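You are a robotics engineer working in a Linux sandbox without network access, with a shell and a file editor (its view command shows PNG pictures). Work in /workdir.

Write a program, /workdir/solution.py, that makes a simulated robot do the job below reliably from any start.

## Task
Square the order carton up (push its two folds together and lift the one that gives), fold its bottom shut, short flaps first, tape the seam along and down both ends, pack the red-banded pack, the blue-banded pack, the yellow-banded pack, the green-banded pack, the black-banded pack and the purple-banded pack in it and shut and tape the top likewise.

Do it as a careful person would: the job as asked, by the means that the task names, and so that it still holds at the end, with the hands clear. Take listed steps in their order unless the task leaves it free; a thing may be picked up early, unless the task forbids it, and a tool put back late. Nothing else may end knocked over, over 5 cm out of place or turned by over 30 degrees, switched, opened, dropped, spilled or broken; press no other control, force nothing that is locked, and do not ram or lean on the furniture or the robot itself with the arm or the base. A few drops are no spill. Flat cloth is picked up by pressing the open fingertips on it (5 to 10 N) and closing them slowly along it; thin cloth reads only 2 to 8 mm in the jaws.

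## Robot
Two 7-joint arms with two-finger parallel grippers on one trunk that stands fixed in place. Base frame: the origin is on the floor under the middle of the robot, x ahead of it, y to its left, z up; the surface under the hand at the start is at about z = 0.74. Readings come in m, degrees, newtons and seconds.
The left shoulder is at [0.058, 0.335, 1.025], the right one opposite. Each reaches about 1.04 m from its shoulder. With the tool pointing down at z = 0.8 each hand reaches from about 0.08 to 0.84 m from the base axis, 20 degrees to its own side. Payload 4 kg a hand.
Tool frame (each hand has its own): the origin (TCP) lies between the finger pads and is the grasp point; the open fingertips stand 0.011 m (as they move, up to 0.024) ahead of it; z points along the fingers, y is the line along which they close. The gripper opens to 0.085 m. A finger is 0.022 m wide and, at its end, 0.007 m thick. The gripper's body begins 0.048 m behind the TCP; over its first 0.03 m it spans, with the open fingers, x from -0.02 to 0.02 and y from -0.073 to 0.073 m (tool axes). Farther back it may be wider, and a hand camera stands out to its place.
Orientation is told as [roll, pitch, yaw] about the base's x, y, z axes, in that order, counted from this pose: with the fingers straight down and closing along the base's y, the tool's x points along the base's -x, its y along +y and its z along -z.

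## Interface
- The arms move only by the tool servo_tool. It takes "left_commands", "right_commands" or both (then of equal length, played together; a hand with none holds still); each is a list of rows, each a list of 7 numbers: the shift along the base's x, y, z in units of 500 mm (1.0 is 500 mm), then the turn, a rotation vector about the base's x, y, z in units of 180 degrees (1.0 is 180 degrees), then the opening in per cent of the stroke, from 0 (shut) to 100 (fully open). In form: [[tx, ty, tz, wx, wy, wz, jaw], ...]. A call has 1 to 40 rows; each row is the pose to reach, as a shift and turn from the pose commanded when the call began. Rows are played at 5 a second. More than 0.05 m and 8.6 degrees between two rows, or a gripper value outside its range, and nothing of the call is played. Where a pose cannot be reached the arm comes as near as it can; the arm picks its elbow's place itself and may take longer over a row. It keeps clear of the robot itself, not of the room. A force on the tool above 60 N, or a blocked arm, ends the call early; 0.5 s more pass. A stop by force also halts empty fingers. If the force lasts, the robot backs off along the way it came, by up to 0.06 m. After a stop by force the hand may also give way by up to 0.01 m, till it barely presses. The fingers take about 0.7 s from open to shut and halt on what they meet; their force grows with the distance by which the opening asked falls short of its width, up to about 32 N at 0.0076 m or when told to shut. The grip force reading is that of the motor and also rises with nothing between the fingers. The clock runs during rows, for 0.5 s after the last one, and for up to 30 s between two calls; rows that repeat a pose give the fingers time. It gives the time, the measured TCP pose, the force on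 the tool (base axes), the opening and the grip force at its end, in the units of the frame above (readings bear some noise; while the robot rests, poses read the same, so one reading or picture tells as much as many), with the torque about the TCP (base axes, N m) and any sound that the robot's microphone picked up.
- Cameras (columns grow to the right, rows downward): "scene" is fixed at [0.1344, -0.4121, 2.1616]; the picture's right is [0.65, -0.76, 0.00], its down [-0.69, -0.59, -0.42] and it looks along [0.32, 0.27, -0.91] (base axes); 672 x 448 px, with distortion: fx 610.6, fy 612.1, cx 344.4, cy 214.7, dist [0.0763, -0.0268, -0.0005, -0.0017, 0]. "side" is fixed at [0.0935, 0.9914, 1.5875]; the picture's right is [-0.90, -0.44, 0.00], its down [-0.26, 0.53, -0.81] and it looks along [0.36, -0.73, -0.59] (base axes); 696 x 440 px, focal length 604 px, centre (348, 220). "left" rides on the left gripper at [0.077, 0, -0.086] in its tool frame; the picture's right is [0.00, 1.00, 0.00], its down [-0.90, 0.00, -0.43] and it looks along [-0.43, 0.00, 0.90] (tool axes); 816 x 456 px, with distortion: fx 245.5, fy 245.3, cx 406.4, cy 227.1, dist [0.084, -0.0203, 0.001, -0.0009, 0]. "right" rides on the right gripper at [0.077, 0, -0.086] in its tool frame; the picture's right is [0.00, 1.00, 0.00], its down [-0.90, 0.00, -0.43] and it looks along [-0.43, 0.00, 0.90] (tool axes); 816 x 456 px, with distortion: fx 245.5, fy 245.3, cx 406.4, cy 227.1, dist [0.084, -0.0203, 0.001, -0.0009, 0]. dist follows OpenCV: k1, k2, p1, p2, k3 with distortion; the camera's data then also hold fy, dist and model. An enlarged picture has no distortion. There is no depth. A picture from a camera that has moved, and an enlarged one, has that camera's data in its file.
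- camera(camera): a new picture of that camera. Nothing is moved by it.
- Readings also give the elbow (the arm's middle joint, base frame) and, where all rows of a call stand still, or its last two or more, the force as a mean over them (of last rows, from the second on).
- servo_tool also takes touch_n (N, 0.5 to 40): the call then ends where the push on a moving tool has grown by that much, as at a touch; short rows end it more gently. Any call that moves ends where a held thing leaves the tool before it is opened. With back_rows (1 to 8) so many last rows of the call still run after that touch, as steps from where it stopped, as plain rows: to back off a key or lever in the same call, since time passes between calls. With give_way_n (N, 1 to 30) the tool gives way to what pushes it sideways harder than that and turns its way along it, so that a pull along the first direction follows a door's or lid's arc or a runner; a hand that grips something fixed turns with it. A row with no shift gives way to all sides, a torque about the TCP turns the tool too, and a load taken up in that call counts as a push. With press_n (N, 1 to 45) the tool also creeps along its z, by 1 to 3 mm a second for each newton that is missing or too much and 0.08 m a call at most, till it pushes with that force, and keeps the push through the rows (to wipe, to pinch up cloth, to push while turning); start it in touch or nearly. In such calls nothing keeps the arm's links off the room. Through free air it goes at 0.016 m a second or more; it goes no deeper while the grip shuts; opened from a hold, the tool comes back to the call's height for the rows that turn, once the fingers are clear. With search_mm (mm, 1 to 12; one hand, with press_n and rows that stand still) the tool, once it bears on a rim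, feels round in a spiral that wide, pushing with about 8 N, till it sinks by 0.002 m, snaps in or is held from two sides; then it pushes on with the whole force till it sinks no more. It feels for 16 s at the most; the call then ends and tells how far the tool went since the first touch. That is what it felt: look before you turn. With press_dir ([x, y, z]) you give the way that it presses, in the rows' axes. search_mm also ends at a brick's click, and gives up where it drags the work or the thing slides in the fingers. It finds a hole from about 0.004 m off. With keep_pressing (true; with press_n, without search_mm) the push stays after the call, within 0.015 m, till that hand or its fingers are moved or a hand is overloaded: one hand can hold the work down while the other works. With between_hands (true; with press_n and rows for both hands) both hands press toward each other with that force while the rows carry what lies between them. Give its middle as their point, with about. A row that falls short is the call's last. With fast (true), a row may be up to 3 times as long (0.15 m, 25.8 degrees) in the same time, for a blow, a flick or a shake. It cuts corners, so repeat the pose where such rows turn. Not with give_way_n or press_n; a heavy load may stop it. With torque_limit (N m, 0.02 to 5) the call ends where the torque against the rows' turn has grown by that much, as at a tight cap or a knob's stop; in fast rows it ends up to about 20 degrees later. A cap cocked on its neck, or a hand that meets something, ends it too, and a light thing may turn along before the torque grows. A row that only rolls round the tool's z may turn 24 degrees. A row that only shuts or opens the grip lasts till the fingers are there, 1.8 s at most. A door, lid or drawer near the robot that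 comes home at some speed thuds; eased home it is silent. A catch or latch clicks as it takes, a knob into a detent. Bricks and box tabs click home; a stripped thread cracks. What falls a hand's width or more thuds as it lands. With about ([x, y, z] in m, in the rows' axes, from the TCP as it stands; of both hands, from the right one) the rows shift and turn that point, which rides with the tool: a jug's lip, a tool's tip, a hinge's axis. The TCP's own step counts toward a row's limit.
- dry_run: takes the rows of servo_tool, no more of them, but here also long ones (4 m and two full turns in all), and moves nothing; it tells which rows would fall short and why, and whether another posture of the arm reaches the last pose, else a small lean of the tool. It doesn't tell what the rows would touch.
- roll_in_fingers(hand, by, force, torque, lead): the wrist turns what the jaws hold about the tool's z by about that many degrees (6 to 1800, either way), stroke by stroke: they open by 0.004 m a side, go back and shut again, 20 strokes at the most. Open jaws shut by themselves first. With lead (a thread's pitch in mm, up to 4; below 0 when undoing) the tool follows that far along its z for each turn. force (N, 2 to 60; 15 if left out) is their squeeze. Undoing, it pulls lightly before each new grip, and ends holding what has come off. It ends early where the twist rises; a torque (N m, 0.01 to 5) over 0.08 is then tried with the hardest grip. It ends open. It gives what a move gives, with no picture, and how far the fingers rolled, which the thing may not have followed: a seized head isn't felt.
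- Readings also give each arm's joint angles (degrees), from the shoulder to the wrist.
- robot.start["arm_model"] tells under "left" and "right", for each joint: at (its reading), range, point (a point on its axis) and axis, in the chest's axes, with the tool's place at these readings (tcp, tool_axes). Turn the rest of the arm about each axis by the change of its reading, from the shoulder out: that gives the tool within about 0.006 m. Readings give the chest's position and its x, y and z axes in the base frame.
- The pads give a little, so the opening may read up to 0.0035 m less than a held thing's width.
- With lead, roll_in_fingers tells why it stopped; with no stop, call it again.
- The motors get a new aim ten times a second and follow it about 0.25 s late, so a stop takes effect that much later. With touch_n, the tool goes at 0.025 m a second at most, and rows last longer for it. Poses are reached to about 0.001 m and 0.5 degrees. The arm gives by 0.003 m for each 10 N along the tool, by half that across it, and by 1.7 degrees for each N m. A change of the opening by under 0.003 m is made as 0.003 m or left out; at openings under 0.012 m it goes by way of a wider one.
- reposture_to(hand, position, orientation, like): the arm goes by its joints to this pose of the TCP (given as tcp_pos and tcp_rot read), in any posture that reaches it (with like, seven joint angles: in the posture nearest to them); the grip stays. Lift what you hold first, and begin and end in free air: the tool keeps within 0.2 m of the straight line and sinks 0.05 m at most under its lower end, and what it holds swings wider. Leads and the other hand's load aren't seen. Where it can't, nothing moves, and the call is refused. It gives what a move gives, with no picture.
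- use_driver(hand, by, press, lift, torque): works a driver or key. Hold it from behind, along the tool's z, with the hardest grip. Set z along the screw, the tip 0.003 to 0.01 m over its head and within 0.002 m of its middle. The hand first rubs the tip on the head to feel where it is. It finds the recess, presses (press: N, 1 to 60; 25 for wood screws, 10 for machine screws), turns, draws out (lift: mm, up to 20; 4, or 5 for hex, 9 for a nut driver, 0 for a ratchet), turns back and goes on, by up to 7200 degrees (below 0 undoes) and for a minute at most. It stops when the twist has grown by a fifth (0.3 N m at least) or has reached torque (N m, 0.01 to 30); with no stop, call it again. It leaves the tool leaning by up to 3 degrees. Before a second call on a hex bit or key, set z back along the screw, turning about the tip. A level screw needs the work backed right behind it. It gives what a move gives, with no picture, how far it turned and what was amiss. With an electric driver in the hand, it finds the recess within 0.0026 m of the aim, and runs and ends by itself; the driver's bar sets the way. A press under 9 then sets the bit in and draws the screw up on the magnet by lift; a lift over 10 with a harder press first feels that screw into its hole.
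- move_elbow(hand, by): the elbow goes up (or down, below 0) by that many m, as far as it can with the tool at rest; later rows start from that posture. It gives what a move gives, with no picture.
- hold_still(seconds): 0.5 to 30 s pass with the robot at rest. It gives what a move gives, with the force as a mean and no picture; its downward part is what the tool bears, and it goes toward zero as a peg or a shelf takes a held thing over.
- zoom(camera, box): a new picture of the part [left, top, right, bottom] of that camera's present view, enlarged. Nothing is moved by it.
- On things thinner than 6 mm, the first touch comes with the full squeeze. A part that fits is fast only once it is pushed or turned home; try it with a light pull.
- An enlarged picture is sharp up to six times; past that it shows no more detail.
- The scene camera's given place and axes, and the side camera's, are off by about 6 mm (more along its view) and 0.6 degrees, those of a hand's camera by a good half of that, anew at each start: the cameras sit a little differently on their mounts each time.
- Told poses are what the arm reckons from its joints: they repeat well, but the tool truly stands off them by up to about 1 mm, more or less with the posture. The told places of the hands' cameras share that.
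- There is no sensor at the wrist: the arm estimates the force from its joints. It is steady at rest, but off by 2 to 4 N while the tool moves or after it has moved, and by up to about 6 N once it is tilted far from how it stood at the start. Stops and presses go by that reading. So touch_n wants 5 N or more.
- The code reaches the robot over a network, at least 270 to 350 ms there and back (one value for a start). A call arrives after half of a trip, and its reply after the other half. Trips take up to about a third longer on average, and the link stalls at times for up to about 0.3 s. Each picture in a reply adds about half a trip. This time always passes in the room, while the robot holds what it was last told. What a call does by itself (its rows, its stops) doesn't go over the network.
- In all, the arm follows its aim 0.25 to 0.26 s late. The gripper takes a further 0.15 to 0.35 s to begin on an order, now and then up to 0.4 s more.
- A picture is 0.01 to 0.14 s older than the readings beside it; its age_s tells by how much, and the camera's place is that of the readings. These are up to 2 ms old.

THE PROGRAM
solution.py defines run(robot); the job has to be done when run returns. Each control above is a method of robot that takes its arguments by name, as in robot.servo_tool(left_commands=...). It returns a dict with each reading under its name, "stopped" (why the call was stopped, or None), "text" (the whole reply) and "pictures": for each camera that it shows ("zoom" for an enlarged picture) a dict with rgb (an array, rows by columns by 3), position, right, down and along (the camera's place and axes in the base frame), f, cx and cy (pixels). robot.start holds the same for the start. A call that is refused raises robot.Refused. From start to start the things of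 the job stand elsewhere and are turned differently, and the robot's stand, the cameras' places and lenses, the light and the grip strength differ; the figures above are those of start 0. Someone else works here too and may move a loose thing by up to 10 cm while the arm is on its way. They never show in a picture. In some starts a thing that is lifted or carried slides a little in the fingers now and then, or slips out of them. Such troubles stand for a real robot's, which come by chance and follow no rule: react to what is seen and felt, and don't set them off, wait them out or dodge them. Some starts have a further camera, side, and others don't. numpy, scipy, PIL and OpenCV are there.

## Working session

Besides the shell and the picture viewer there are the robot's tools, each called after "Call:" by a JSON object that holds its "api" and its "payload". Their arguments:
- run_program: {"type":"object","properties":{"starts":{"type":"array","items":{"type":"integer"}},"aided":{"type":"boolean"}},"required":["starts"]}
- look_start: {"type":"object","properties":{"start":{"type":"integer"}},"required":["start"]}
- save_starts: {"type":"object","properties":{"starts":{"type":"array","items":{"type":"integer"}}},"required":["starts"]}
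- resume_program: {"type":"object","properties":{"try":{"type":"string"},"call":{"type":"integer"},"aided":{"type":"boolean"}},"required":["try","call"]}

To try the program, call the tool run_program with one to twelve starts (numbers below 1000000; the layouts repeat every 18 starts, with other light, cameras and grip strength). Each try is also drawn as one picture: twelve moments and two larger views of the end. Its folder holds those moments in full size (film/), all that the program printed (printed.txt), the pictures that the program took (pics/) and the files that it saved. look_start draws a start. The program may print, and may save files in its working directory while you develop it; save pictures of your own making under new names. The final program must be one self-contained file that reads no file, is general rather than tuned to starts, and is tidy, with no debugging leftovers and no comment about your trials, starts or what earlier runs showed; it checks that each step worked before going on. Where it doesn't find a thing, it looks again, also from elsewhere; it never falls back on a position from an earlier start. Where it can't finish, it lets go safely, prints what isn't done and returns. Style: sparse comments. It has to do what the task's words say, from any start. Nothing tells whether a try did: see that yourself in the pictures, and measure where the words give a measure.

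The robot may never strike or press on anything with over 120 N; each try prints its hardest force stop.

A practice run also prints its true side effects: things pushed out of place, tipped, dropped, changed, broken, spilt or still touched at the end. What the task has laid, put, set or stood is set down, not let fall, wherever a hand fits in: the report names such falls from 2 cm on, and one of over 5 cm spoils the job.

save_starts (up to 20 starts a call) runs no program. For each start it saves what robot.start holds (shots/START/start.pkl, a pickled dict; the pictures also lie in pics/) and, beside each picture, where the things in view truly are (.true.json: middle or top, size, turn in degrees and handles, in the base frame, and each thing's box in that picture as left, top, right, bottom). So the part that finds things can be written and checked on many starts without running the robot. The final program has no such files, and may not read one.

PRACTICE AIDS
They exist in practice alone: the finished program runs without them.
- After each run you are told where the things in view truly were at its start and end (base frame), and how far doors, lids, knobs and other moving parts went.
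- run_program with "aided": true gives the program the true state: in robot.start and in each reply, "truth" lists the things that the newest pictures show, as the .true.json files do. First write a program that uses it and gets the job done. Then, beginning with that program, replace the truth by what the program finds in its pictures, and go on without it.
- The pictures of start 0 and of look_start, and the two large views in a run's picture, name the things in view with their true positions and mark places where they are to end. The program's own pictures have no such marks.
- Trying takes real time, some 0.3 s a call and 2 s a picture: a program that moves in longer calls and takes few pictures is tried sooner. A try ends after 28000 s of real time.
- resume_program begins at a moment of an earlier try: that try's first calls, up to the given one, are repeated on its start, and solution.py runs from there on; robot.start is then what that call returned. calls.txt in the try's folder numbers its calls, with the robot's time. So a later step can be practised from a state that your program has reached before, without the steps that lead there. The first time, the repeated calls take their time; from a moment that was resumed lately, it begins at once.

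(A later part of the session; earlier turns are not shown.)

```bash
cd /workdir && wc -l dev/*.py && cat dev/core.py
```

```text
    10 dev/an1.py
   468 dev/core.py
   390 dev/core_v1.py
   132 dev/dbg.py
    25 dev/e1.py
     7 dev/e2.py
    11 dev/e3.py
    14 dev/e4.py
    10 dev/e5.py
     6 dev/e6.py
    85 dev/fake.py
    11 dev/fit.py
    13 dev/geo.py
     3 dev/hull.py
   253 dev/job.py
    39 dev/kin.py
   176 dev/lib0.py
    10 dev/offall.py
    20 dev/p1.py
   255 dev/see.py
    14 dev/sh.py
   227 dev/steps.py
     8 dev/t1.py
    11 dev/t2.py
    14 dev/t3.py
    28 dev/t4.py
    18 dev/t5.py
    17 dev/t6.py
     0 dev/x.py
  2275 total
"""Squares a carton, tapes its bottom, packs it and tapes its top."""
from collections import namedtuple

import cv2
import numpy as np
from scipy.optimize import least_squares
from scipy.spatial.transform import Rotation

X, Y, Z = np.eye(3)
DOWN = np.diag([-1.0, 1.0, -1.0])
SIDE = {"left": 1, "right": -1}
TABLE = 0.74

# Arm: upper arm, forearm, wrist to TCP; the mast stands behind the chest.
UPPER, FORE, HAND = 0.4208, 0.3143, 0.3095
MAST = np.array([-0.06, 0.0])
PAD = 0.011

Plan = namedtuple("Plan", "q margin cost acts")


class Trouble(Exception):
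    pass


class Slipped(Trouble):
    pass


def V(*values):
    return np.array(values, float)


def norm(v):
    return np.linalg.norm(v, axis=-1)


def unit(v):
    v = np.asarray(v, float)
    return v / np.maximum(norm(v), 1e-12)[..., None]


def sincos(degrees):
    return np.sin(np.radians(degrees)), np.cos(np.radians(degrees))


def rot(axis, degrees):
    return Rotation.from_rotvec(unit(axis) * np.radians(degrees)).as_matrix()


def rotvec(R):
    return Rotation.from_matrix(R).as_rotvec()


def heading(v):
    return np.degrees(np.arctan2(v[1], v[0]))


def wrap(degrees, period=360):
    return (degrees + period / 2) % period - period / 2


def pointing(fingers, camera):
    """Tool axes with the fingers along one direction and the camera toward another."""
    z = unit(fingers)
    x = unit(camera - z * (camera @ z))
    return np.column_stack([x, np.cross(z, x), z])


def leaning(toward, degrees, camera=None):
    s, c = sincos(degrees)
    return pointing(-toward * s - Z * c, toward if camera is None else camera)


def tip_length(jaw):
    return 0.0245 - 0.05715 * (1 - np.sqrt(1 - ((jaw * 0.000425 - 0.005) / 0.05715) ** 2))


def tips_at(point, R, jaw, x=0.0, y=0.0):
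    """Waypoint that puts the place (x, y) of the fingertips' end on a point."""
    return point - R @ V(x, y, tip_length(jaw)), R, jaw


def shifted(waypoint, by):
    return (waypoint[0] + by, *waypoint[1:])


def steps_between(a, b, step, turn):
    angle = np.degrees(norm(rotvec(b[1] @ a[1].T)))
    return max(1, int(np.ceil(max(norm(b[0] - a[0]) / step, angle / turn) - 1e-6)))


def between(a, b, count):
    turn = rotvec(b[1] @ a[1].T)
    return [(a[0] + f * (b[0] - a[0]), Rotation.from_rotvec(f * turn).as_matrix() @ a[1], *b[2:])
            for f in np.arange(1, count + 1) / count]


def filled(path):
    poses = [path[0]]
    for a, b in zip(path, path[1:]):
        poses += between(a, b, steps_between(a, b, 0.025, 5))
    return poses


def free_ways(a, b, side):
    """Ways from a to b: straight or bowed, rolling the hand one way round or the other."""
    axis = np.cross(a[1][:, 2], b[1][:, 2])
    tilt = np.degrees(np.arctan2(norm(axis), a[1][:, 2] @ b[1][:, 2]))
    roll = np.degrees(rotvec((rot(axis, tilt) @ a[1]).T @ b[1])[2])
    bows = 0 * Z, V(-0.02, 0, 0.1), V(-0.1, 0, 0.04), V(-0.02, 0.1 * side, 0.05)
    return [[(a[0] + f * (b[0] - a[0]) + 2 * np.sqrt(f - f * f) * bow, rot(axis, f * tilt) @ a[1] @ rot(Z, f * r), b[2])
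             for f in np.arange(1, 9) / 8]
            for bow in bows for r in (roll, roll - np.copysign(360, roll))]


def awkwardness(q):
    """A shoulder or wrist that is bent backward, or an elbow turned in, leaves few ways on."""
    return 12 * (q[1] < 0) + 6 * (q[5] < 0) + 0.15 * max(q[2] - 25, 0)


def merit(plan):
    return min(plan.margin, 20) - plan.cost - awkwardness(plan.q)


def thinned(plans):
    """The best plan for each posture."""
    return list({tuple(np.round(p.q / 15)): p for p in sorted(plans, key=merit)}.values())


class Arm:
    """Kinematics of one arm, for many postures at a time."""

    def __init__(self, model, chest, axes):
        self.zero = V(*model["at"])
        self.low, self.high = np.array(model["range"]).T
        self.points = np.array(model["point"]) @ axes + chest
        self.axes = unit(np.array(model["axis"]) @ axes)
        self.tcp = V(*model["tcp"]) @ axes + chest
        self.tool = (np.array(model["tool_axes"]) @ axes).T

    def forward(self, q):
        R, t = np.tile(np.eye(3), (len(q), 1, 1)), np.zeros((len(q), 3))
        points, axes = [], []
        for point, axis, angle in zip(self.points, self.axes, (q - self.zero).T):
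            points.append(R @ point + t)
            axes.append(R @ axis)
            s, c = sincos(angle[:, None, None])
            K = np.cross(np.eye(3), axis)
            R = R @ (np.eye(3) + s * K + (1 - c) * (K @ K))
            t = points[-1] - R @ point
        return R @ self.tcp + t, R @ self.tool, np.stack(points, 1), np.stack(axes, 1)

    def solve(self, q, pose, elbow=None, rounds=3):
        """Least joint motion to a pose, which is also how the arm follows its rows."""
        for _ in range(rounds):
            p, R, points, axes = self.forward(q)
            J = [np.cross(axes, p[:, None] - points), 0.3 * axes]
            e = [pose[0] - p, 0.3 * rotvec(pose[1] @ R.transpose(0, 2, 1))]
            if elbow is not None:
                J.append(0.1 * np.cross(axes, points[:, 3:4] - points) * (np.arange(7) < 3)[:, None])
                e.append(0.1 * (elbow - points[:, 3]))
            J, e = np.concatenate(J, 2), np.concatenate(e, 1)
            dq = np.linalg.solve(J @ J.transpose(0, 2, 1) + 2e-5 * np.eye(7), J @ e[..., None])[..., 0]
            q = q + np.degrees(dq * np.minimum(1, 0.3 / (abs(dq).max(1, keepdims=True) + 1e-9)))
        return q, norm(e[:, :6])

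    def postures(self, pose):
        shoulder = self.points[1]
        line = pose[0] - HAND * pose[1][:, 2] - shoulder
        along = (UPPER ** 2 - FORE ** 2 + line @ line) / (2 * norm(line))
        u = unit(line)
        up = unit(Z - u * u[2])
        s, c = sincos(np.arange(-80, 81, 10)[:, None])
        elbows = shoulder + along * u + np.sqrt(max(UPPER ** 2 - along ** 2, 1e-6)) * (c * up + s * np.cross(up, u))
        q = self.solve(np.tile(self.zero, (len(s), 1)), pose, elbows, 40)[0]
        q = np.where(wrap(q[:, 1:2]) > 0, q, q * V(1, -1, 1, 1, 1, 1, 1) + V(180, 0, 180, 0, 0, 0, 0))
        q = np.vstack([q, q * V(1, 1, 1, 1, 1, -1, 1) + V(0, 0, 0, 0, 180, 0, 180)])
        return wrap(self.solve(q, pose, rounds=4)[0])

    def drawn_in(self, pose, most=0.69):
        """The pose, shifted level toward the shoulder as far as the arm needs."""
        line = pose[0] - HAND * pose[1][:, 2] - self.points[1]
        excess = norm(line[:2]) - np.sqrt(most ** 2 - line[2] ** 2)
        return shifted(pose, -max(excess, 0) * unit(line * V(1, 1, 0)))

    def slack(self, q):
        """Degrees left to the nearest joint's end."""
        return (np.minimum(q - self.low, self.high - q) * V(1, 1, 1, 3, 1, 2, 1)).min(1)

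    def bend(self, q):
        """Degrees from a straight shoulder or wrist, where the arm's way cannot be foreseen."""
        return 1 + abs(q[:, [1, 5]]).min(1)

    def balls(self, q, load):
        """Middles and radii of balls that cover the arm, the hand and its load."""
        p, R, points, _ = self.forward(q)
        links = [points[:, i] + f * (points[:, i + 2] - points[:, i]) for i in (1, 3) for f in (0.25, 0.5, 0.75, 1)]
        tool = np.array([(0, 0, -0.23, 0.05), (0.02, 0, -0.16, 0.07), (0.077, 0, -0.086, 0.025),
                         (0, 0, -0.08, 0.07), (0, 0.035, 0, 0.025), (0, -0.035, 0, 0.025), *load])
        middles = np.concatenate([np.stack(links, 1), p[:, None] + tool[:, :3] @ R.transpose(0, 2, 1)], 1)
        return middles, np.r_[np.full(len(links), 0.05), tool[:, 3]]


class Bot:
    """Moves the hands through waypoints (position, axes, opening) given in the base frame."""

    def __init__(self, robot):
        self.robot = robot
        self.now = start = robot.start
        chest, axes = V(*start["chest position"]), np.array(start["chest axes"])
        self.arm = {h: Arm(start["arm_model"][h], chest, axes) for h in SIDE}
        self.aim = {h: (*self.pose(h), 100.0) for h in SIDE}
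        self.load = {h: [] for h in SIDE}
        self.wall = -np.inf
        self.things = []
        self.heard = ""

    def pose(self, hand):
        R = Rotation.from_euler("xyz", self.now[hand + "_tcp_rot"], degrees=True).as_matrix()
        return V(*self.now[hand + "_tcp_pos"]), R @ DOWN

    def joints(self, hand):
        return np.array([self.now[hand + "_joint angles"]], float)

    def force(self, hand):
        return V(*self.now[hand + "_ft_force"])

    def width(self, hand):
        return self.now[hand + "_gripper_width"]

    def move(self, speed=0.2, turn=40, hold=0, touch=None, **paths):
        """Plays the hands' waypoints together; returns whether a touch ended them."""
        paths = {h: p if isinstance(p, list) else [p] for h, p in paths.items()}
        last, rows = dict(self.aim), {h: [] for h in SIDE}
        for i in range(max(map(len, paths.values()))):
            goal = {h: paths[h][i] if i < len(paths.get(h, ())) else last[h] for h in SIDE}
            count = max(steps_between(last[h], goal[h], speed / 5, turn / 5) for h in SIDE)
            for h in SIDE:
                rows[h] += between(last[h], goal[h], count)
            last = goal
        rows = {h: r + r[-1:] * hold for h, r in rows.items()}
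        hands, stops = list(paths), 0
        self.heard = ""
        while rows["left"]:
            done = self.play({h: rows[h][:40] for h in hands}, touch)
            rows = {h: r[done:] for h, r in rows.items()}
            stopped = self.now["stopped"]
            self.check_loads()
            if stopped and "as much as was asked" in stopped:
                return True
            if stopped:
                stops += 1
                if "left the tool" not in stopped or stops > 6:
                    raise Trouble(stopped.split(";")[0])
                hands = list(SIDE)
                count = max(steps_between(self.aim[h], rows[h][0], speed / 5, turn / 5) for h in SIDE)
                rows = {h: between(self.aim[h], r[0], count) + r[1:] for h, r in rows.items()}
        return False

    def play(self, rows, touch):
        """One call; returns how many rows were played."""
        commands = {"touch_n": touch} if touch else {}
        for h, poses in rows.items():
            p0, R0, _ = self.aim[h]
            commands[h + "_commands"] = [np.r_[(p - p0) / 0.5, rotvec(R @ R0.T) / np.pi, jaw].tolist()
                                         for p, R, jaw in poses]
        self.now = self.robot.servo_tool(**commands)
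        text, stopped = self.now["text"], self.now["stopped"]
        self.heard += " ".join(line for line in text.splitlines() if line.startswith("heard"))
        done = len(poses)
        if stopped:
            words = stopped.split()
            done = int(words[3].strip(":,")) - 1 if words[:3] == ["stopped", "in", "row"] else done - 1
        for h, poses in rows.items():
            self.aim[h] = poses[min(done, len(poses) - 1)]
        if stopped or "hand out of reach" in text:
            self.aim = {h: (*self.pose(h), self.aim[h][2]) for h in SIDE}
        if not stopped and "hand out of reach" in text:
            raise Trouble("a pose is out of reach")
        return done

    def check_loads(self):
        for h in SIDE:
            if self.load[h] and (h + " hand): the held thing left" in (self.now["stopped"] or "") or self.width(h) < 0.012):
                self.now = self.robot.hold_still(seconds=1)
                if self.width(h) < 0.012 or self.now[h + "_gripper_force"] < 3:
                    self.load[h] = []
                    raise Slipped("the %s hand lost its load" % h)

    def shift(self, speed=0.2, hold=0, **by):
        self.move(speed, hold=hold, **{h: shifted(self.aim[h], d) for h, d in by.items()})

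    def grip(self, hand, jaw):
        self.move(hold=2, **{hand: (*self.aim[hand][:2], jaw)})

    def room(self, hand, q, travelling=True):
        """Least clearance of the arm in mm; on free ways the things on the table count too."""
        middles, radii = self.arm[hand].balls(q, self.load[hand])
        elbow = 0.25 * np.minimum(SIDE[hand] * middles[:, 3:4, 1] + 0.05, middles[:, 3:4, 2] - TABLE - 0.3) + radii
        gaps = [middles[..., 1] - self.wall, np.minimum(norm(middles[..., :2] - MAST) - 0.06, elbow)]
        if travelling:
            other = "left" if hand == "right" else "right"
            theirs, their_radii = self.arm[other].balls(self.joints(other), self.load[other])
            gaps.append((norm(middles[:, :, None] - theirs[0]) - their_radii).min(2) - 0.01)
            gaps.append(middles[..., 2] - TABLE - 0.06)
            gaps += [thing.distance(middles) for thing in self.things]
        return 1000 * (np.array(gaps) - radii).min(2)

    def margin(self, hand, q, allowance):
        room = self.room(hand, q, False) if allowance is None else self.room(hand, q) + allowance
        return np.minimum(self.arm[hand].slack(q), room.min(0))

    def foresee(self, hand, q, path, allowance=None):
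        """Worst margin (degrees or mm) along a path for each posture, and the postures at its end."""
        arm, margins = self.arm[hand], []
        for pose in filled(path):
            after, miss = arm.solve(q, pose)
            margins += [self.margin(hand, after, allowance), 40 - abs(after - q).max(1), 50 - 2e4 * miss, arm.bend(after)]
            q = after
        return np.min(margins, 0), q

    def swung(self, hand, plans, goals, allowance):
        """The plans, carried on by the joints straight to each of these postures."""
        more = []
        for plan in plans:
            ways = np.linspace(plan.q + 0 * goals, goals, 21).reshape(-1, 7)
            tcp = self.arm[hand].forward(ways)[0].reshape(21, -1, 3)
            stray = norm(tcp - np.linspace(tcp[0], tcp[-1], 21)).max(0)
            sink = np.minimum(tcp[0, :, 2], tcp[-1, :, 2]) - tcp[..., 2].min(0)
            room = self.margin(hand, ways, allowance).reshape(21, -1).min(0)
            margins = np.min([room, 1000 * (0.19 - stray), 1000 * (0.05 - sink)], 0)
            more += [Plan(q, min(m, plan.margin), plan.cost + 2 + 0.01 * norm(q - plan.q), plan.acts + [(self.swing, q)])
                     for q, m in zip(goals, margins) if m > 0]
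        return thinned(more)

    def elbowed(self, hand, plans, pose, allowance):
        """The plans, and each followed by raising or lowering the elbow, which stays on its side of the top."""
        arm, more = self.arm[hand], list(plans)
        for step in (8, -8) if plans else ():
            q = np.array([p.q for p in plans])
            margins = np.array([p.margin for p in plans])
            shoulder, elbow, wrist = arm.forward(q)[2][:, 1::2].transpose(1, 0, 2)
            across = unit(np.cross(wrist - shoulder, Z))
            aside = ((elbow - shoulder) * across).sum(1)
            for k in range(1, 11):
                place = shoulder + Rotation.from_rotvec(unit(wrist - shoulder) * np.radians(step * k)).apply(elbow - shoulder)
                q = arm.solve(arm.solve(q, pose, place)[0], pose, rounds=1)[0]
                sure = np.minimum(abs(aside), ((place - shoulder) * across).sum(1) * np.sign(aside)) > 0.015
                margins = np.where(sure, np.min([margins, self.margin(hand, q, allowance), arm.bend(q)], 0), -1)
                more += [Plan(q[i], margins[i], p.cost + 1 + 0.1 * k, p.acts + [(self.elbow_to, place[i, 2])])
                         for i, p in enumerate(plans) if margins[i] > 0]
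        return thinned(more)

    def followed(self, hand, plans, path, allowance=None, acts=(), cost=0):
        """The plans that can go on along a path."""
        if not plans:
            return []
        margins, ends = self.foresee(hand, np.array([p.q for p in plans]), path, allowance)
        return [Plan(q, min(m, p.margin), p.cost + cost, p.acts + list(acts))
                for p, m, q in zip(plans, margins, ends) if m > 0]

    def travelled(self, hand, plans, start, goal, effort, allowance=None):
        """The plans, carried on through free air; more effort brings in the elbow and longer ways."""
        ways = free_ways(start, goal, SIDE[hand])[:1 if effort < 2 else 2 if allowance is None else None]
        if effort >= 2:
            plans = self.elbowed(hand, plans, start, allowance)
        plans = thinned([p for i, way in enumerate(ways)
                         for p in self.followed(hand, plans, [start] + way, allowance, [(self.glide, way)], 0.3 * i)])
        return self.elbowed(hand, plans, goal, allowance) if effort else plans

    def onward(self, hand, plans, paths, effort):
        """The plans from which all the paths can be run, with the margin that is left for that."""
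        plans = self.followed(hand, plans, paths[0], acts=[None])
        for before, path in zip(paths, paths[1:]):
            plans = self.followed(hand, self.travelled(hand, plans, before[-1], path[0], effort + 1), path)
        return [p._replace(acts=p.acts[:p.acts.index(None)]) for p in plans]

    def plans(self, hand, paths, effort):
        """Ways to the first path; efforts 3 to 5 swing by the joints at the goal, at the start or all the way."""
        arm, here, start, goal = self.arm[hand], self.joints(hand), self.aim[hand], paths[0][0]
        goals = arm.postures(goal)
        allowance = np.maximum(0, 16 - np.minimum(self.room(hand, here), self.room(hand, goals).max(1, keepdims=True)))
        plans = [Plan(here[0], 99, 0, [])]
        if effort >= 4:
            plans = self.swung(hand, plans, arm.postures(start) if effort == 4 else goals, allowance)
        if effort < 5:
            plans = self.travelled(hand, plans, start, goal, effort, allowance)
        if effort == 3:
            plans = self.swung(hand, sorted(plans, key=merit)[-3:], goals, allowance)
        return self.onward(hand, plans, paths, effort)

    def reach(self, hand, *paths, detour=True):
        """Goes through free air to the first path's start, in a posture that suits all the paths."""
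        paths = [p if isinstance(p, list) else [p] for p in paths]
        efforts = [0, 1, 2, 3, 4] if self.load[hand] else [0, 1, 2, 5, 3, 4]
        for _ in range(6):
            found = []
            for effort in efforts:
                if not any(p.margin > 9 and awkwardness(p.q) < 3 for p, _ in found):
                    found += [(p, effort) for p in self.plans(hand, paths, effort)]
            if detour and not self.load[hand] and not any(p.margin > 5 and awkwardness(p.q) < 5 for p, _ in found):
                self.park(hand)
                detour = False
                continue
            if not found:
                break
            best, effort = max(found, key=lambda f: merit(f[0]))
            try:
                for act, what in best.acts:
                    act(hand, what)
            except self.robot.Refused:
                efforts.remove(effort)
                continue
            if best.acts[-1][0] != self.glide:
                self.glide(hand, paths[0][0])
            arrived = self.onward(hand, [Plan(self.joints(hand)[0], 99, 0, [])], paths, effort)
            if any(p.margin > min(7, best.margin / 2) for p in arrived):
                return
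        raise Trouble("the %s arm finds no clear way" % hand)

    def comfort(self, hand, *paths):
        """The margin with which the paths can be run from the best posture."""
        plans = [Plan(q, 99, 0, []) for q in self.arm[hand].postures(paths[0][0])]
        return max([min(p.margin, 25) for p in self.onward(hand, plans, paths, 1)], default=0)

    def easiest(self, hand, options):
        """The first of these paths that the arm runs with ease, or else the least cramped."""
        margins = []
        for path in options:
            margins.append(self.comfort(hand, path))
            if margins[-1] > 15:
                break
        return options[np.argmax(margins)]

    def park(self, hand):
        self.reach(hand, (V(0.42, 0.34 * SIDE[hand], 1.06), pointing(-Z, X), 100), detour=False)

    def ease(self, hand, path):
        """Moves the elbow, with the hand at rest, if the path needs it."""
        plans = self.elbowed(hand, [Plan(self.joints(hand)[0], 99, 0, [])], self.aim[hand], None)
        plans = self.followed(hand, plans, [self.aim[hand]] + path)
        if not plans:
            raise Trouble("the %s arm cannot go on" % hand)
        aim = self.aim[hand]
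        for act, what in max(plans, key=merit).acts:
            act(hand, what)
            self.glide(hand, aim)

    def glide(self, hand, way):
        self.move(**{hand: way})

    def elbow_to(self, hand, height):
        self.settle(hand, self.robot.move_elbow(hand=hand, by=float(height - self.now[hand + "_elbow"][2])))

    def swing(self, hand, q):
        p, R = self.arm[hand].forward(q[None])[:2]
        angles = Rotation.from_matrix(R[0] @ DOWN).as_euler("xyz", degrees=True)
        self.settle(hand, self.robot.reposture_to(hand=hand, position=p[0].tolist(),
                                                  orientation=angles.tolist(), like=q.tolist()))

    def settle(self, hand, reply):
        self.now = reply
        for h in SIDE if reply["stopped"] else [hand]:
            self.aim[h] = (*self.pose(h), self.aim[h][2])
        self.check_loads()
        if reply["stopped"]:
            raise Trouble(reply["stopped"].split(";")[0])
```

```bash
cd /workdir && cat dev/see.py
```

```text
# Carton: half spans to the walls' mid-planes, wall height, flap length, half the board.
HALF_LONG, HALF_WIDE, WALL, FLAP, SKIN = 0.1118, 0.0916, 0.136, 0.092, 0.0018
SHORT_DROP = 0.004
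BOTTOM_UP, UPRIGHT = TABLE + 0.227, TABLE + 0.138
HALF_TUBE, HALF_FLAT = WALL / 2 + FLAP, 0.2

# Pack, along its axis from its middle toward the film's tail.
PACKS = ("red", "blue", "yellow", "green", "black", "purple")
PACK_RADIUS, PACK_HALF, BAND = 0.0255, 0.0845, (-0.0485, -0.016)

# Tape gun, in its own axes from the handle's middle: x toward the nose, z up as it lies.
ROLL, ROLLER, ROLLER_RADIUS, HUB_RADIUS = V(0.132, 0.026, 0), V(0.2355, -0.0325, 0), 0.012, 0.037
GUN_HEIGHT = 0.029

EYE = V(0.077, 0, -0.086)
FINGER_OUTLINE = V((0.31, 0.1), (0.53, 0.1), (0.85, 0.42), (1.2, 0.44), (1.7, 1), (0, 1), (0, 0.66), (0.47, 0.66), (0.31, 0.32))
# Hue, its tolerance and the least saturation.
HUES = {"red": (2, 16, 0.3), "blue": (218, 22, 0.3), "yellow": (53, 14, 0.3), "green": (136, 35, 0.15),
        "purple": (272, 25, 0.2), "orange": (30, 16, 0.48)}

Fit = namedtuple("Fit", "place yaw skew score")


def ramp(values, zero, one):
    return np.clip((values - zero) / (one - zero), 0, 1)


class View:
    """A picture with its camera, which fix shifts and turns a little in its own axes."""

    def __init__(self, picture, fix=np.zeros(6), gain=1 / 255):
        self.K = V((picture["f"], 0, picture["cx"]), (0, picture.get("fy", picture["f"]), picture["cy"]), (0, 0, 1))
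        self.dist = V(*picture.get("dist", [0] * 5))
        self.told = V(*picture["position"]), V(*(picture[k] for k in ("right", "down", "along"))).T
        self.correct(fix)
        self.rgb = cv2.GaussianBlur((picture["rgb"] * gain).astype(np.float32), (0, 0), 0.7)
        self.hidden = np.zeros(self.rgb.shape[:2], np.uint8)
        self.maps = {}

    def correct(self, fix):
        place, axes = self.told
        self.place, self.axes = place + axes @ fix[:3], axes @ Rotation.from_rotvec(fix[3:]).as_matrix()

    def without_fingers(self, jaw=100):
        for side in (1, -1):
            for shut in np.linspace(0, 1 - jaw / 100, 4):
                outline = (FINGER_OUTLINE - shut * V(0.4, 0.05)) * (side, 1)
                cv2.fillPoly(self.hidden, [np.int32(outline * self.K[0, 0] + self.K[:2, 2])], 1)
        return self

    def project(self, points):
        d = (points - self.place) @ self.axes
        x, y = np.moveaxis(np.clip(d[..., :2] / np.maximum(d[..., 2:], 1e-6), -1.8, 1.8), -1, 0)
        k1, k2, p1, p2, k3 = self.dist
        r2 = np.minimum(x * x + y * y, 3.6)
        gain = 1 + r2 * (k1 + r2 * (k2 + r2 * k3)) + 2 * p1 * y + 2 * p2 * x
        return np.stack([x * gain + p2 * r2, y * gain + p1 * r2], -1) * self.K.diagonal()[:2] + self.K[:2, 2]

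    def rays(self, pixels):
        """Directions in the camera's axes."""
        flat = cv2.undistortPointsIter(np.array(pixels, float).reshape(-1, 1, 2), self.K, self.dist, None, None,
                                       (cv2.TERM_CRITERIA_COUNT, 30, 0))[:, 0]
        return unit(np.c_[flat, np.ones(len(flat))])

    def layer(self, name):
        hue, saturation, value = cv2.split(cv2.cvtColor(self.rgb, cv2.COLOR_RGB2HSV))
        if name in HUES:
            middle, tolerance, least = HUES[name]
            return (ramp(abs(wrap(hue - middle)), tolerance, tolerance - 8) * ramp(saturation, least, least + 0.2)
                    * ramp(value, 0.08, 0.16))
        if name == "white":
            return ramp(saturation, 0.22, 0.12) * ramp(value, 0.26, 0.4)
        if name == "black":
            return ramp(saturation, 0.26, 0.16) * ramp(value, 0.38, 0.28)
        red, green, blue = cv2.split(np.log(self.rgb + 0.03))
        return {"warmth": red - blue, "tone": np.dstack([green, 2 * (red - blue)]), "rgb": self.rgb.copy()}[name]

    def sample(self, name, points):
        """A layer's values at a grid of points; nan where the picture does not show them."""
        if name not in self.maps:
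            self.maps[name] = self.layer(name)
            self.maps[name][self.hidden > 0] = np.nan
        pixels = np.nan_to_num(self.project(points), nan=-9).astype(np.float32)
        return cv2.remap(self.maps[name], pixels, None, cv2.INTER_LINEAR, borderValue=[np.nan] * 3)


def grid(middle, u, v, half, step):
    a, b = (np.arange(-round(h / step), round(h / step) + 1) * step for h in half)
    return middle + a[:, None, None] * u + b[:, None] * v


def box_outline(eye, low, high, count):
    """Points on the outline of a box that is seen from above, and their outward normals."""
    points, normals = [], []
    for axis in (0, 1):
        for sign, corner in ((-1, low), (1, high)):
            p = np.tile(np.linspace(low, high, count + 2)[1:-1], (len(eye), 1, 1))
            p[..., axis] = corner[axis]
            p[..., 2] = np.where(sign * (eye[:, axis] - corner[axis]) > 0, low[2], high[2])[:, None]
            points.append(p)
            normals += [sign * np.eye(3)[axis]] * count
    return np.concatenate(points, 1), np.array(normals)


def carton_outline(half_x, half_y, height):
    """The edges of a box that face the eye; its origin is the middle of its top."""
    half = V(half_x, half_y, height / 2)
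    faces = [(a, Z) for a in (X, -X, Y, -Y)]
    if height:
        faces += [(a, -Z) for a in (X, -X, Y, -Y)] + [(a, b) for a in (X, -X) for b in (Y, -Y)]

    def outline(eye, count):
        points, normals = [], []
        for a, b in faces:
            middle, along = (a + b - Z) * half, np.cross(a, b)
            facing = np.maximum((eye - middle) @ a, (eye - middle) @ b) > 0.03
            if facing.any():
                points.append(np.where(facing, 1, np.nan)[:, None, None]
                              * (middle + np.linspace(-0.9, 0.9, 2 * count)[:, None] * along * half))
                normals.append(np.repeat(unit(np.cross(eye - middle, along))[:, None], 2 * count, 1))
        return [("tone", np.concatenate(points, 1), np.concatenate(normals, 1))]
    return outline


def gun_outline(eye, count):
    s, c = sincos(np.arange(4 * count)[:, None] * 90 / count)
    out = c * X + s * Y
    hub = ROLL + GUN_HEIGHT * Z + HUB_RADIUS * out
    return [("red", hub, out), ("orange", hub, -out),
            ("red", *box_outline(eye, V(-0.059, -0.0105, -0.016), V(0.063, 0.0105, 0.018), count))]


def pack_outline(colour):
    def outline(eye, count):
        up = unit(eye * V(0, 1, 1))[:, None]
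        side, steps = np.cross(up, X), np.linspace(-1, 1, count)[:, None]
        s, c = sincos(45 * steps)
        arc = PACK_RADIUS * (c * up + s * side)
        edges = [(colour, arc + BAND[0] * X, -X), (colour, arc + BAND[1] * X, X)]
        for sign in (1, -1):
            ribs = np.where(steps < 0, -0.056 + 0.024 * steps, -0.01 + 0.028 * steps) * X
            cup = (0.045 + 0.015 * steps) * X + sign * (0.0205 - 0.002 * steps) * side
            edges += [("white", ribs + sign * PACK_RADIUS * side, sign * side), ("white", cup, sign * side)]
        return edges + edges[:2]
    return outline


def leaflet_outline(eye, count):
    steps = np.linspace(-1, 1, 3 * count)[:, None]
    slope = (1.1 + steps) * V(0.03, 0, 0.06)
    return [("white", 0.19 * steps * Y, -X), ("white", slope + 0.208 * Y, Y), ("white", slope - 0.208 * Y, -Y)]


def agreement(view, outline, poses, z, gap):
    """How sharply the picture changes across each part of the outline, 0 to 1, for poses (x, y, yaw, skew)."""
    (s, c), (s2, c2) = sincos(poses[:, 2:3] + poses[:, 3:]), sincos(poses[:, 2:3])
    axes = np.stack([c * X + s * Y, c2 * Y - s2 * X, 0 * c + Z], 1)
    places = np.c_[poses[:, :2], np.full(len(poses), z)][:, None]
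    scores = []
    for layer, points, normals in outline(((view.place - places) * axes).sum(2), 4 if gap > 0.006 else 16):
        inner, outer = (view.sample(layer, places + (points + g * normals) @ axes) for g in (-gap, gap))
        change = np.tanh(2 * norm(inner - outer)) if layer == "tone" else inner - outer
        expected = np.isfinite(points[..., 0]).sum(-1)
        scores.append(np.nansum(change, 1) / np.maximum(np.isfinite(change).sum(1), 0.5 * expected + 0.5))
    return np.array(scores)


def locate(view, outline, near, spread, yaws, seed=None, skews=False):
    """The pose of a thing within the spread of a place; a seed (colour, point of the thing) narrows the search."""
    places = grid(near, X, Y, np.broadcast_to(spread, 2), 0.01)
    anchor = 0 * X
    if seed:
        anchor = seed[1]
        places = places[view.sample(seed[0], places + anchor * Z) > 0.6]
    poses = np.vstack([np.c_[(p - rot(Z, yaw) @ anchor)[:, :2], np.tile((yaw, 0), (len(p), 1))]
                       for yaw in yaws for p in [places.reshape(-1, 3)]])
    if not len(poses):
        return Fit(near, 0, 0, 0)
    scores = np.concatenate([agreement(view, outline, part, near[2], 0.01).mean(0)
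                             for part in np.array_split(poses, len(poses) // 4000 + 1)])
    moves = np.unique((np.indices((3,) * 4).reshape(4, -1).T - 1) * V(1, 1, 500, 500 * skews), axis=0)
    fits = []
    for _ in range(3):
        pose = poses[scores.argmax()]
        scores[(norm(poses[:, :2] - pose[:2]) < 0.015) & (abs(wrap(poses[:, 2] - pose[2])) < 20)] = -1
        for gap in np.repeat((0.008, 0.005, 0.003, 0.002), 4):
            near_by = np.vstack([pose + gap * f * moves for f in (0.5, 0.12)])
            pose = near_by[agreement(view, outline, near_by, near[2], gap).mean(0).argmax()]
        parts = agreement(view, outline, pose[None], near[2], 0.004)
        fits.append(Fit(V(*pose[:2], near[2]), *pose[2:], (parts.mean() + parts.min()) / 2))
    return max(fits, key=lambda fit: fit.score)


def locate_flat(view, near, spread):
    return locate(view, carton_outline(HALF_TUBE, HALF_FLAT, 0), V(*near[:2], TABLE + 0.01), spread, range(-48, 49, 3))


def locate_gun(view, near, spread):
    return locate(view, gun_outline, V(*near[:2], TABLE + GUN_HEIGHT), spread, range(-180, 180, 5), ("red", ROLL + GUN_HEIGHT * Z))


def locate_pack(view, colour, near, spread, z=TABLE + PACK_RADIUS):
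    return locate(view, pack_outline(colour), V(*near[:2], z), spread, range(-180, 180, 12), (colour, V(np.mean(BAND), 0, 0.02)))


def table_edges(views):
    """The x of the table's front edge and the y of its right edge, where a wall stands."""
    def strongest(points, across):
        change = [norm(v.sample("tone", points + 0.008 * across) - v.sample("tone", points - 0.008 * across)) for v in views]
        return np.median(np.nan_to_num(np.fmax(*change)), 1).argmax()

    points = grid(V(0.4, 0, TABLE), X, Y, (0.2, 0.5), 0.005)
    front = points[strongest(points, X), 0, 0]
    points = grid(V(front + 0.17, -0.62, TABLE), Y, X, (0.22, 0.15), 0.005)
    warm = np.nan_to_num(views[1].sample("warmth", points)) > 0.1
    return front, points[(warm.mean(1) > 0.3).argmax(), 0, 1]


def white_gain(picture):
    rgb = picture["rgb"].reshape(-1, 3)
    return 0.75 / np.median(rgb[rgb.min(1) >= np.percentile(rgb.min(1), 98.5)], 0)


def mount_errors(views):
    """How each hand's camera sits on its mount: the fixes that make the rays to matched spots meet."""
    table, sift, found = grid(V(0.62, 0, TABLE + 0.01), X, Y, (0.36, 0.7), 0.0014), cv2.SIFT_create(1500, 3, 0.02), []
    for hand, view in views:
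        picture = view.sample("rgb", table).mean(2)
        spots, looks = sift.detectAndCompute(np.uint8(np.nan_to_num(picture).clip(0, 1) * 255),
                                             cv2.erode(np.uint8(np.isfinite(picture)), np.ones((15, 15))))
        places = table[0, 0] + 0.0014 * np.array([(*s.pt[::-1], 0) for s in spots])
        found.append((places, looks, view.rays(view.project(places))))
    pairs = []
    for i, j in zip(*np.triu_indices(len(views), 1)):
        matches = cv2.BFMatcher().knnMatch(found[i][1], found[j][1], 2)
        a, b = np.array([(m.queryIdx, m.trainIdx) for m, n in matches if m.distance < 0.7 * n.distance], int).reshape(-1, 2).T
        close = norm(found[i][0][a] - found[j][0][b]) < 0.03
        pairs.append((views[i][1], views[j][1], found[i][2][a[close]], found[j][2][b[close]]))

    def misses(fixes):
        for hand, view in views:
            view.correct(fixes[:6] if hand == "left" else fixes[6:])
        errors = [fixes / 0.02]
        for one, other, a, b in pairs:
            a, b, base = a @ one.axes.T, b @ other.axes.T, unit(other.place - one.place)
            errors.append(245 * (np.cross(a, b) @ base) / np.hypot(norm(np.cross(a, base)), norm(np.cross(b, base))))
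        return np.concatenate(errors)

    fixes = np.zeros(12)
    for scale in (3, 0.3):
        fixes = least_squares(misses, fixes, loss="cauchy", f_scale=scale, x_scale=0.003).x
    misses(fixes)
    return {"left": fixes[:6], "right": fixes[6:]}
```

```bash
cd /workdir && cat dev/steps.py
```

```text
class Carton:
    """The carton: t runs along the seam toward the robot's left, n across it; its flaps reach above its top."""

    def __init__(self, xy, yaw, top, reach=FLAP, half_wide=HALF_WIDE):
        self.top = V(xy[0], xy[1], top)
        self.yaw = yaw
        self.t = rot(Z, yaw) @ Y
        self.n = np.cross(self.t, Z)
        self.reach, self.half_wide = reach, half_wide

    def moved(self, xy, yaw):
        return Carton(xy, yaw, self.top[2], self.reach, self.half_wide)

    def at(self, t=0.0, n=0.0, h=0.0):
        return self.top + t * self.t + n * self.n + h * Z

    def flap(self, out, angle, radius, off=SKIN):
        """A point outside the flap whose wall faces out, folded in by that angle."""
        short = abs(out @ self.t) > 0.5
        s, c = sincos(angle)
        hinge = self.top + (out * HALF_LONG - SHORT_DROP * Z if short else out * HALF_WIDE)
        return hinge + radius * (Z * c - out * s) + off * (out * c + Z * s)

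    def distance(self, points):
        d = points - self.top
        beyond = np.stack([abs(d @ self.t) - HALF_LONG, abs(d @ self.n) - self.half_wide, d[..., 2] - self.reach], -1)
        return norm(np.maximum(beyond, 0)) + np.minimum(beyond.max(-1), 0)

    def locate(self, view, spread=0.12):
        skin = 0 if self.reach else SKIN
        rim = self.at(h=self.reach + skin)
        outline = carton_outline(self.half_wide + skin, HALF_LONG + skin, rim[2] - TABLE)
        return locate(view, outline, rim, spread, self.yaw + np.arange(-30, 31, 6), skews=bool(self.reach))


class Leaflet(Fit):
    def distance(self, points):
        x, y, z = np.moveaxis((points - self.place) @ rot(Z, self.yaw), -1, 0)
        return np.max([0.45 * z - 0.89 * x, abs(y) - 0.21, z - 0.28], 0)


def squaring(flat, tube):
    """Both hands' paths, stage by stage. Each fingertip's edge sits in the groove of a fold,
    and the carton is drawn to the tube's place while it opens."""
    def tips(side, y, height, tilt, f=0.0):
        across = rot(Z, flat.yaw + f * (tube.yaw - flat.yaw)) @ Y
        middle = flat.place + f * (tube.at(-0.09) - flat.place)
        return tips_at(V(*middle[:2], TABLE + height) + y * across, leaning(side * across, tilt), 80, -PAD)

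    def arc(angle, f=1.0, radius=0.1765):
        s, c = sincos(angle)
        return tips(-1, -0.02 - radius * c, 0.0036 + radius * s, np.clip(45 - angle / 2, -15, 12), f)

    rising = ((28, 0), (36, 0.12), (44, 0.32), (53, 0.56), (62, 0.8), (71, 1), (80, 1), (87, 1))
    return {"left": [[tips(1, 0.19, 0.2, 8)], [tips(1, 0.18, 0.08, 8)],
                     [tips(1, 0.18, 0.016, 8), tips(1, 0.206, 0.014, 8), tips(1, 0.206, 0.0038, 8)],
                     [tips(1, 0.196, 0.0038, 8), tips(1, 0.19, 0.0038, 8), tips(1, 0.184, 0.0038, 9.5)],
                     [tips(1, 0.2, 0.005, 10, f) for _, f in rising] + [tips(1, 0.23, 0.06, 15, 1), tips(1, 0.4, 0.22, 10, 1)]],
            "right": [[tips(-1, -0.19, 0.2, 8)], [tips(-1, -0.16, 0.08, 6)],
                      [tips(-1, -0.16, 0.02, 6), tips(-1, -0.206, 0.018, 8), tips(-1, -0.206, 0.01, 12)],
                      [tips(-1, -0.196, 0.01, 12), tips(-1, -0.19, 0.058, 12), tips(-1, -0.184, 0.058, 12)],
                      [arc(a, f) for a, f in rising],
                      [arc(a) for a in (100, 112, 124, 132, 124, 112, 100, 90)] + [arc(84, 1, 0.19), arc(80, 1, 0.27)]]}


def quarter_turn(bot, start, goal, rising, half, grip, camera, slants):
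    """Squeezes the carton between the hands, turns its rising side up and sets it down at the goal.

    half is its half size along rising, across and up; each hand's slant toward its camera has a first and a last value.
    """
    hinge = np.cross(rising, Z)

    def pose(hand, angle, gap, lift=0.0):
        f, (s, c) = angle / 90, sincos(angle)
        R = rot(Z, f * (goal.yaw - start.yaw)) @ rot(hinge, angle)
        out = hinge * np.sign(hinge[1]) * SIDE[hand]
        lean, square = sincos(np.interp(f, (0, 1), slants[hand]))
        middle = V(*(start.top + f * (goal.top - start.top))[:2], TABLE + half[0] * s + half[2] * c + lift)
        touch = grip[0] * rising + grip[1] * Z + out * (half[1] + gap + PAD * abs(lean))
        return tips_at(middle + R @ touch, R @ pointing(-out * square - camera * lean, camera), 60)

    closing = {h: [pose(h, 0, 0.03, 0.04), pose(h, 0, 0.02), pose(h, 0, -0.005)] for h in SIDE}
    turning = {h: [pose(h, a, -0.005, 0.012) for a in range(0, 91, 10)] for h in SIDE}
    leaving = {h: [pose(h, 90, -0.005, -0.001), pose(h, 90, 0.012), pose(h, 90, 0.03, 0.05)] for h in SIDE}
    for h in SIDE:
        bot.reach(h, closing[h] + turning[h] + leaving[h])
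    bot.move(0.08, **{h: closing[h][:2] for h in SIDE})
    bot.move(0.02, hold=3, **{h: closing[h][2] for h in SIDE})
    show(bot, 'squeeze')
    bot.move(0.06, 25, **turning)
    show(bot, 'turned')
    bot.move(0.03, **leaving)


def slide_by_flap(bot, c, goal):
    """Pinches the left short flap and slides the open carton to the goal."""
    def pinch(k, jaw, up=0.0):
        return k.flap(k.t, 0, FLAP - 0.012 + up, 0), leaning(-k.n, 15, k.n), jaw

    way = [Carton(c.top + f * (goal.top - c.top), c.yaw + f * (goal.yaw - c.yaw), c.top[2]) for f in np.linspace(0, 1, 7)]
    bot.reach("left", [pinch(c, 60, 0.06)] + [pinch(k, 0) for k in way] + [pinch(goal, 60, 0.06)])
    bot.move(0.1, left=pinch(c, 60))
    bot.grip("left", 0)
    show(bot, 'pinch')
    bot.move(0.08, 25, left=[pinch(k, 0) for k in way])
    bot.grip("left", 60)
    bot.move(0.1, left=pinch(goal, 60, 0.06))


def folding(c):
    """The hands' paths that crease the short flaps, hold them down and crease the long ones over them."""
    t, n = c.t, c.n

    def push(out, angle, off=SKIN):
        edge = -PAD * np.clip((55 - angle) / 10, -1, 1)
        radius = np.interp(angle, (0, 45, 65), (0.082, 0.066, 0.046))
        return tips_at(c.flap(out, angle, radius, off), leaning(out, 35), 80, edge)

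    def hook(out, toward, lean, angle, off=SKIN, radius=0.07, along=0.0):
        R = leaning(toward, lean, out)
        low = -0.007 * np.sign(R[2, 1])
        return tips_at(c.flap(out, angle, radius, off) - along * toward, R, 0, -PAD, low * min(1, angle / 45))

    def straddle(h):
        return tips_at(c.at(0, 0.033, h - SHORT_DROP + SKIN), leaning(t, 3 + 180 * h, n), 90)

    angles = (0, 15, 30, 45, 60, 75, 90, 103)
    left = [shifted(push(t, 0, 0.03), 0.06 * Z), push(t, 0, 0.02)] + [push(t, a) for a in angles]
    right = [hook(-t, -n, 30, 0, 0.02, r, 0.035) for r in (0.13, 0.07)] + [hook(-t, -n, 30, a, along=0.035) for a in angles]
    near = [push(-n, 0, 0.04)] + [push(-n, a) for a in (0, 15, 30, 45, 60, 78, 99)]
    far = ([hook(n, t, 35, 0, 0.02, r) for r in (0.125, 0.075)]
           + [hook(n, t, 35, a, radius=0.075) for a in (0, 15, 30, 45, 60, 75, 92)])
    return ([left, left[-2:3:-1], [shifted(left[4], 0.03 * Z), straddle(0.08), straddle(-0.009)],
             [straddle(0.13)] + far[:2], far[2:], far[-2:3:-1] + [shifted(far[4], 0.05 * Z)]],
            [right, right[-2:3:-1] + [shifted(right[4], 0.08 * Z), shifted(right[4], 0.08 * Z - 0.2 * n)],
             near, near[-2:2:-1] + [shifted(near[3], 0.05 * Z - 0.1 * n)]])


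def fold_flaps(bot, c):
    left, right = folding(c)
    bot.reach("left", sum(left, []))
    bot.reach("right", right[0] + right[1])
    bot.move(0.08, left=left[0], right=right[0])
    show(bot, 'short')
    bot.move(0.12, left=left[1], right=right[1])
    bot.move(0.1, left=left[2])
    bot.reach("right", right[2] + right[3])
    bot.move(0.08, right=right[2])
    show(bot, 'near')
    bot.move(left=left[3])
    bot.move(0.08, left=left[4])
    show(bot, 'far')
    bot.move(0.1, left=left[5], right=right[3])


GUN_GRIP, GUN_SLANT = V(0.045, 0, 0.002), 44
GUN_BALLS = [(ROLL, 0.06), (V(0.23, -0.025, 0), 0.035), (V(-0.045, 0, 0), 0.02)]


def gun_grasp(gun, jaw, up=0.0, slant=GUN_SLANT):
    place, axes = gun
    return place + axes @ GUN_GRIP + up * Z, axes @ leaning(-X, slant), jaw


def roller_at(c, held, along, height, lean):
    """Waypoint that puts the roller over the seam, the handle leaning ahead."""
    s, co = sincos(lean)
    nose, back = -Z * co - c.t * s, Z * s - c.t * co
    R = np.column_stack([nose, back, np.cross(nose, back)]) @ held[1].T
    return c.at(along, 0, height) - R @ (held[0] + held[1] @ ROLLER), R, 0


def tape_strokes(c, held, press):
    """The roller's way: to the near wall, up and to the middle, on and down the far wall, the cut, and away."""
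    end, top, tab = HALF_LONG + SKIN + ROLLER_RADIUS, SKIN + ROLLER_RADIUS, 0.064
    wall = end - press
    strokes = ([(-end - 0.025, 0.05, -3), (-end - 0.015, -tab, -3), (-wall, -tab, -3)],
               [(-wall, -0.002, -3), (-end + 0.012, top - 0.007, 3), (-end + 0.022, top - 0.005, 12), (0, top - 0.005, 15)],
               [(0.05, top - 0.006, 35), (end - 0.022, top - 0.007, 50), (end - 0.013, top - 0.008, 55),
                (wall, -0.002, 57), (wall, -tab, 57)],
               [(end - 0.009, -tab, 48), (end - 0.004, -tab, 40), (end - 0.002, -tab, 33)],
               [(0.16, -0.05, 33), (0.16, 0.06, 20), (0.02, 0.08, 5)])
    return [[roller_at(c, held, *w) for w in stroke] for stroke in strokes]


def astride(c, height, jaw=90):
    """The left hand over both long flaps."""
    return tips_at(c.at(0.088, 0, SKIN + height), leaning(c.t, 38, -c.t), jaw, -PAD)


def beside(c, height):
    """The left hand over the far flap, out of the gun's way."""
    return tips_at(c.at(0.06, 0.076, SKIN + height), leaning(unit(c.t + c.n), 32, c.n - c.t), 0, 0, -0.007)


# Packs: three lie along the seam on the floor, three across them.
FLOOR = TABLE + 0.006
PACK_IN_HAND = V(0.0135, 0, 0.005)


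def pack_grasp(middle, axis, jaw, tilt=0.0, up=0.0):
    """The camera looks along the axis; tilt turns the hand about it."""
    R = rot(axis, tilt) @ pointing(-Z, axis)
    return middle + up * Z - R @ PACK_IN_HAND, R, jaw


def stowing(c, slot, sign):
    """Paths that lower a pack into its slot, and that roll it to the wall and leave."""
    layer, side = slot // 3, (1, -1, 0)[slot % 3]
    axis, across, half = (sign * c.n, c.t, HALF_LONG) if layer else (sign * c.t, c.n, HALF_WIDE)
    lean = side * np.sign(np.cross(Z, across) @ -axis)
    rest = V(*c.top[:2], FLOOR + (1 + 2 * layer) * PACK_RADIUS)
    clear = c.top[2] + FLAP + PACK_RADIUS - rest[2]

    def pose(out, up, tilt, jaw, skew=0.0):
        return pack_grasp(rest + side * out * across, rot(Z, skew) @ axis, jaw, lean * tilt, up)

    drop, wall = half - 0.064, 0.042 if layer else 0.031
    skew = 35 * layer
    lower = [pose(0, clear + 0.04, 0, 0, skew), pose(0, clear - 0.035, 0, 0, skew), pose(0, clear - 0.05, 0, 0),
             pose(drop, 0.05, 10, 0), pose(drop, 0.004 if side else 0.009, 10, 0)]
    leave = [pose(drop, 0.004 if side else 0.009, 10, 68), pose(drop - 0.008, 0.048, 10, 68)]
    if side:
        leave += [pose(drop - 0.046, 0.052, 0, 0), pose(drop - 0.046, 0.008, 0, 0), pose(wall, 0.008, 8, 0), pose(wall - 0.012, 0.012, 6, 0)]
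    return lower, leave, pose(0, clear + 0.04, 0, leave[-1][2])
```

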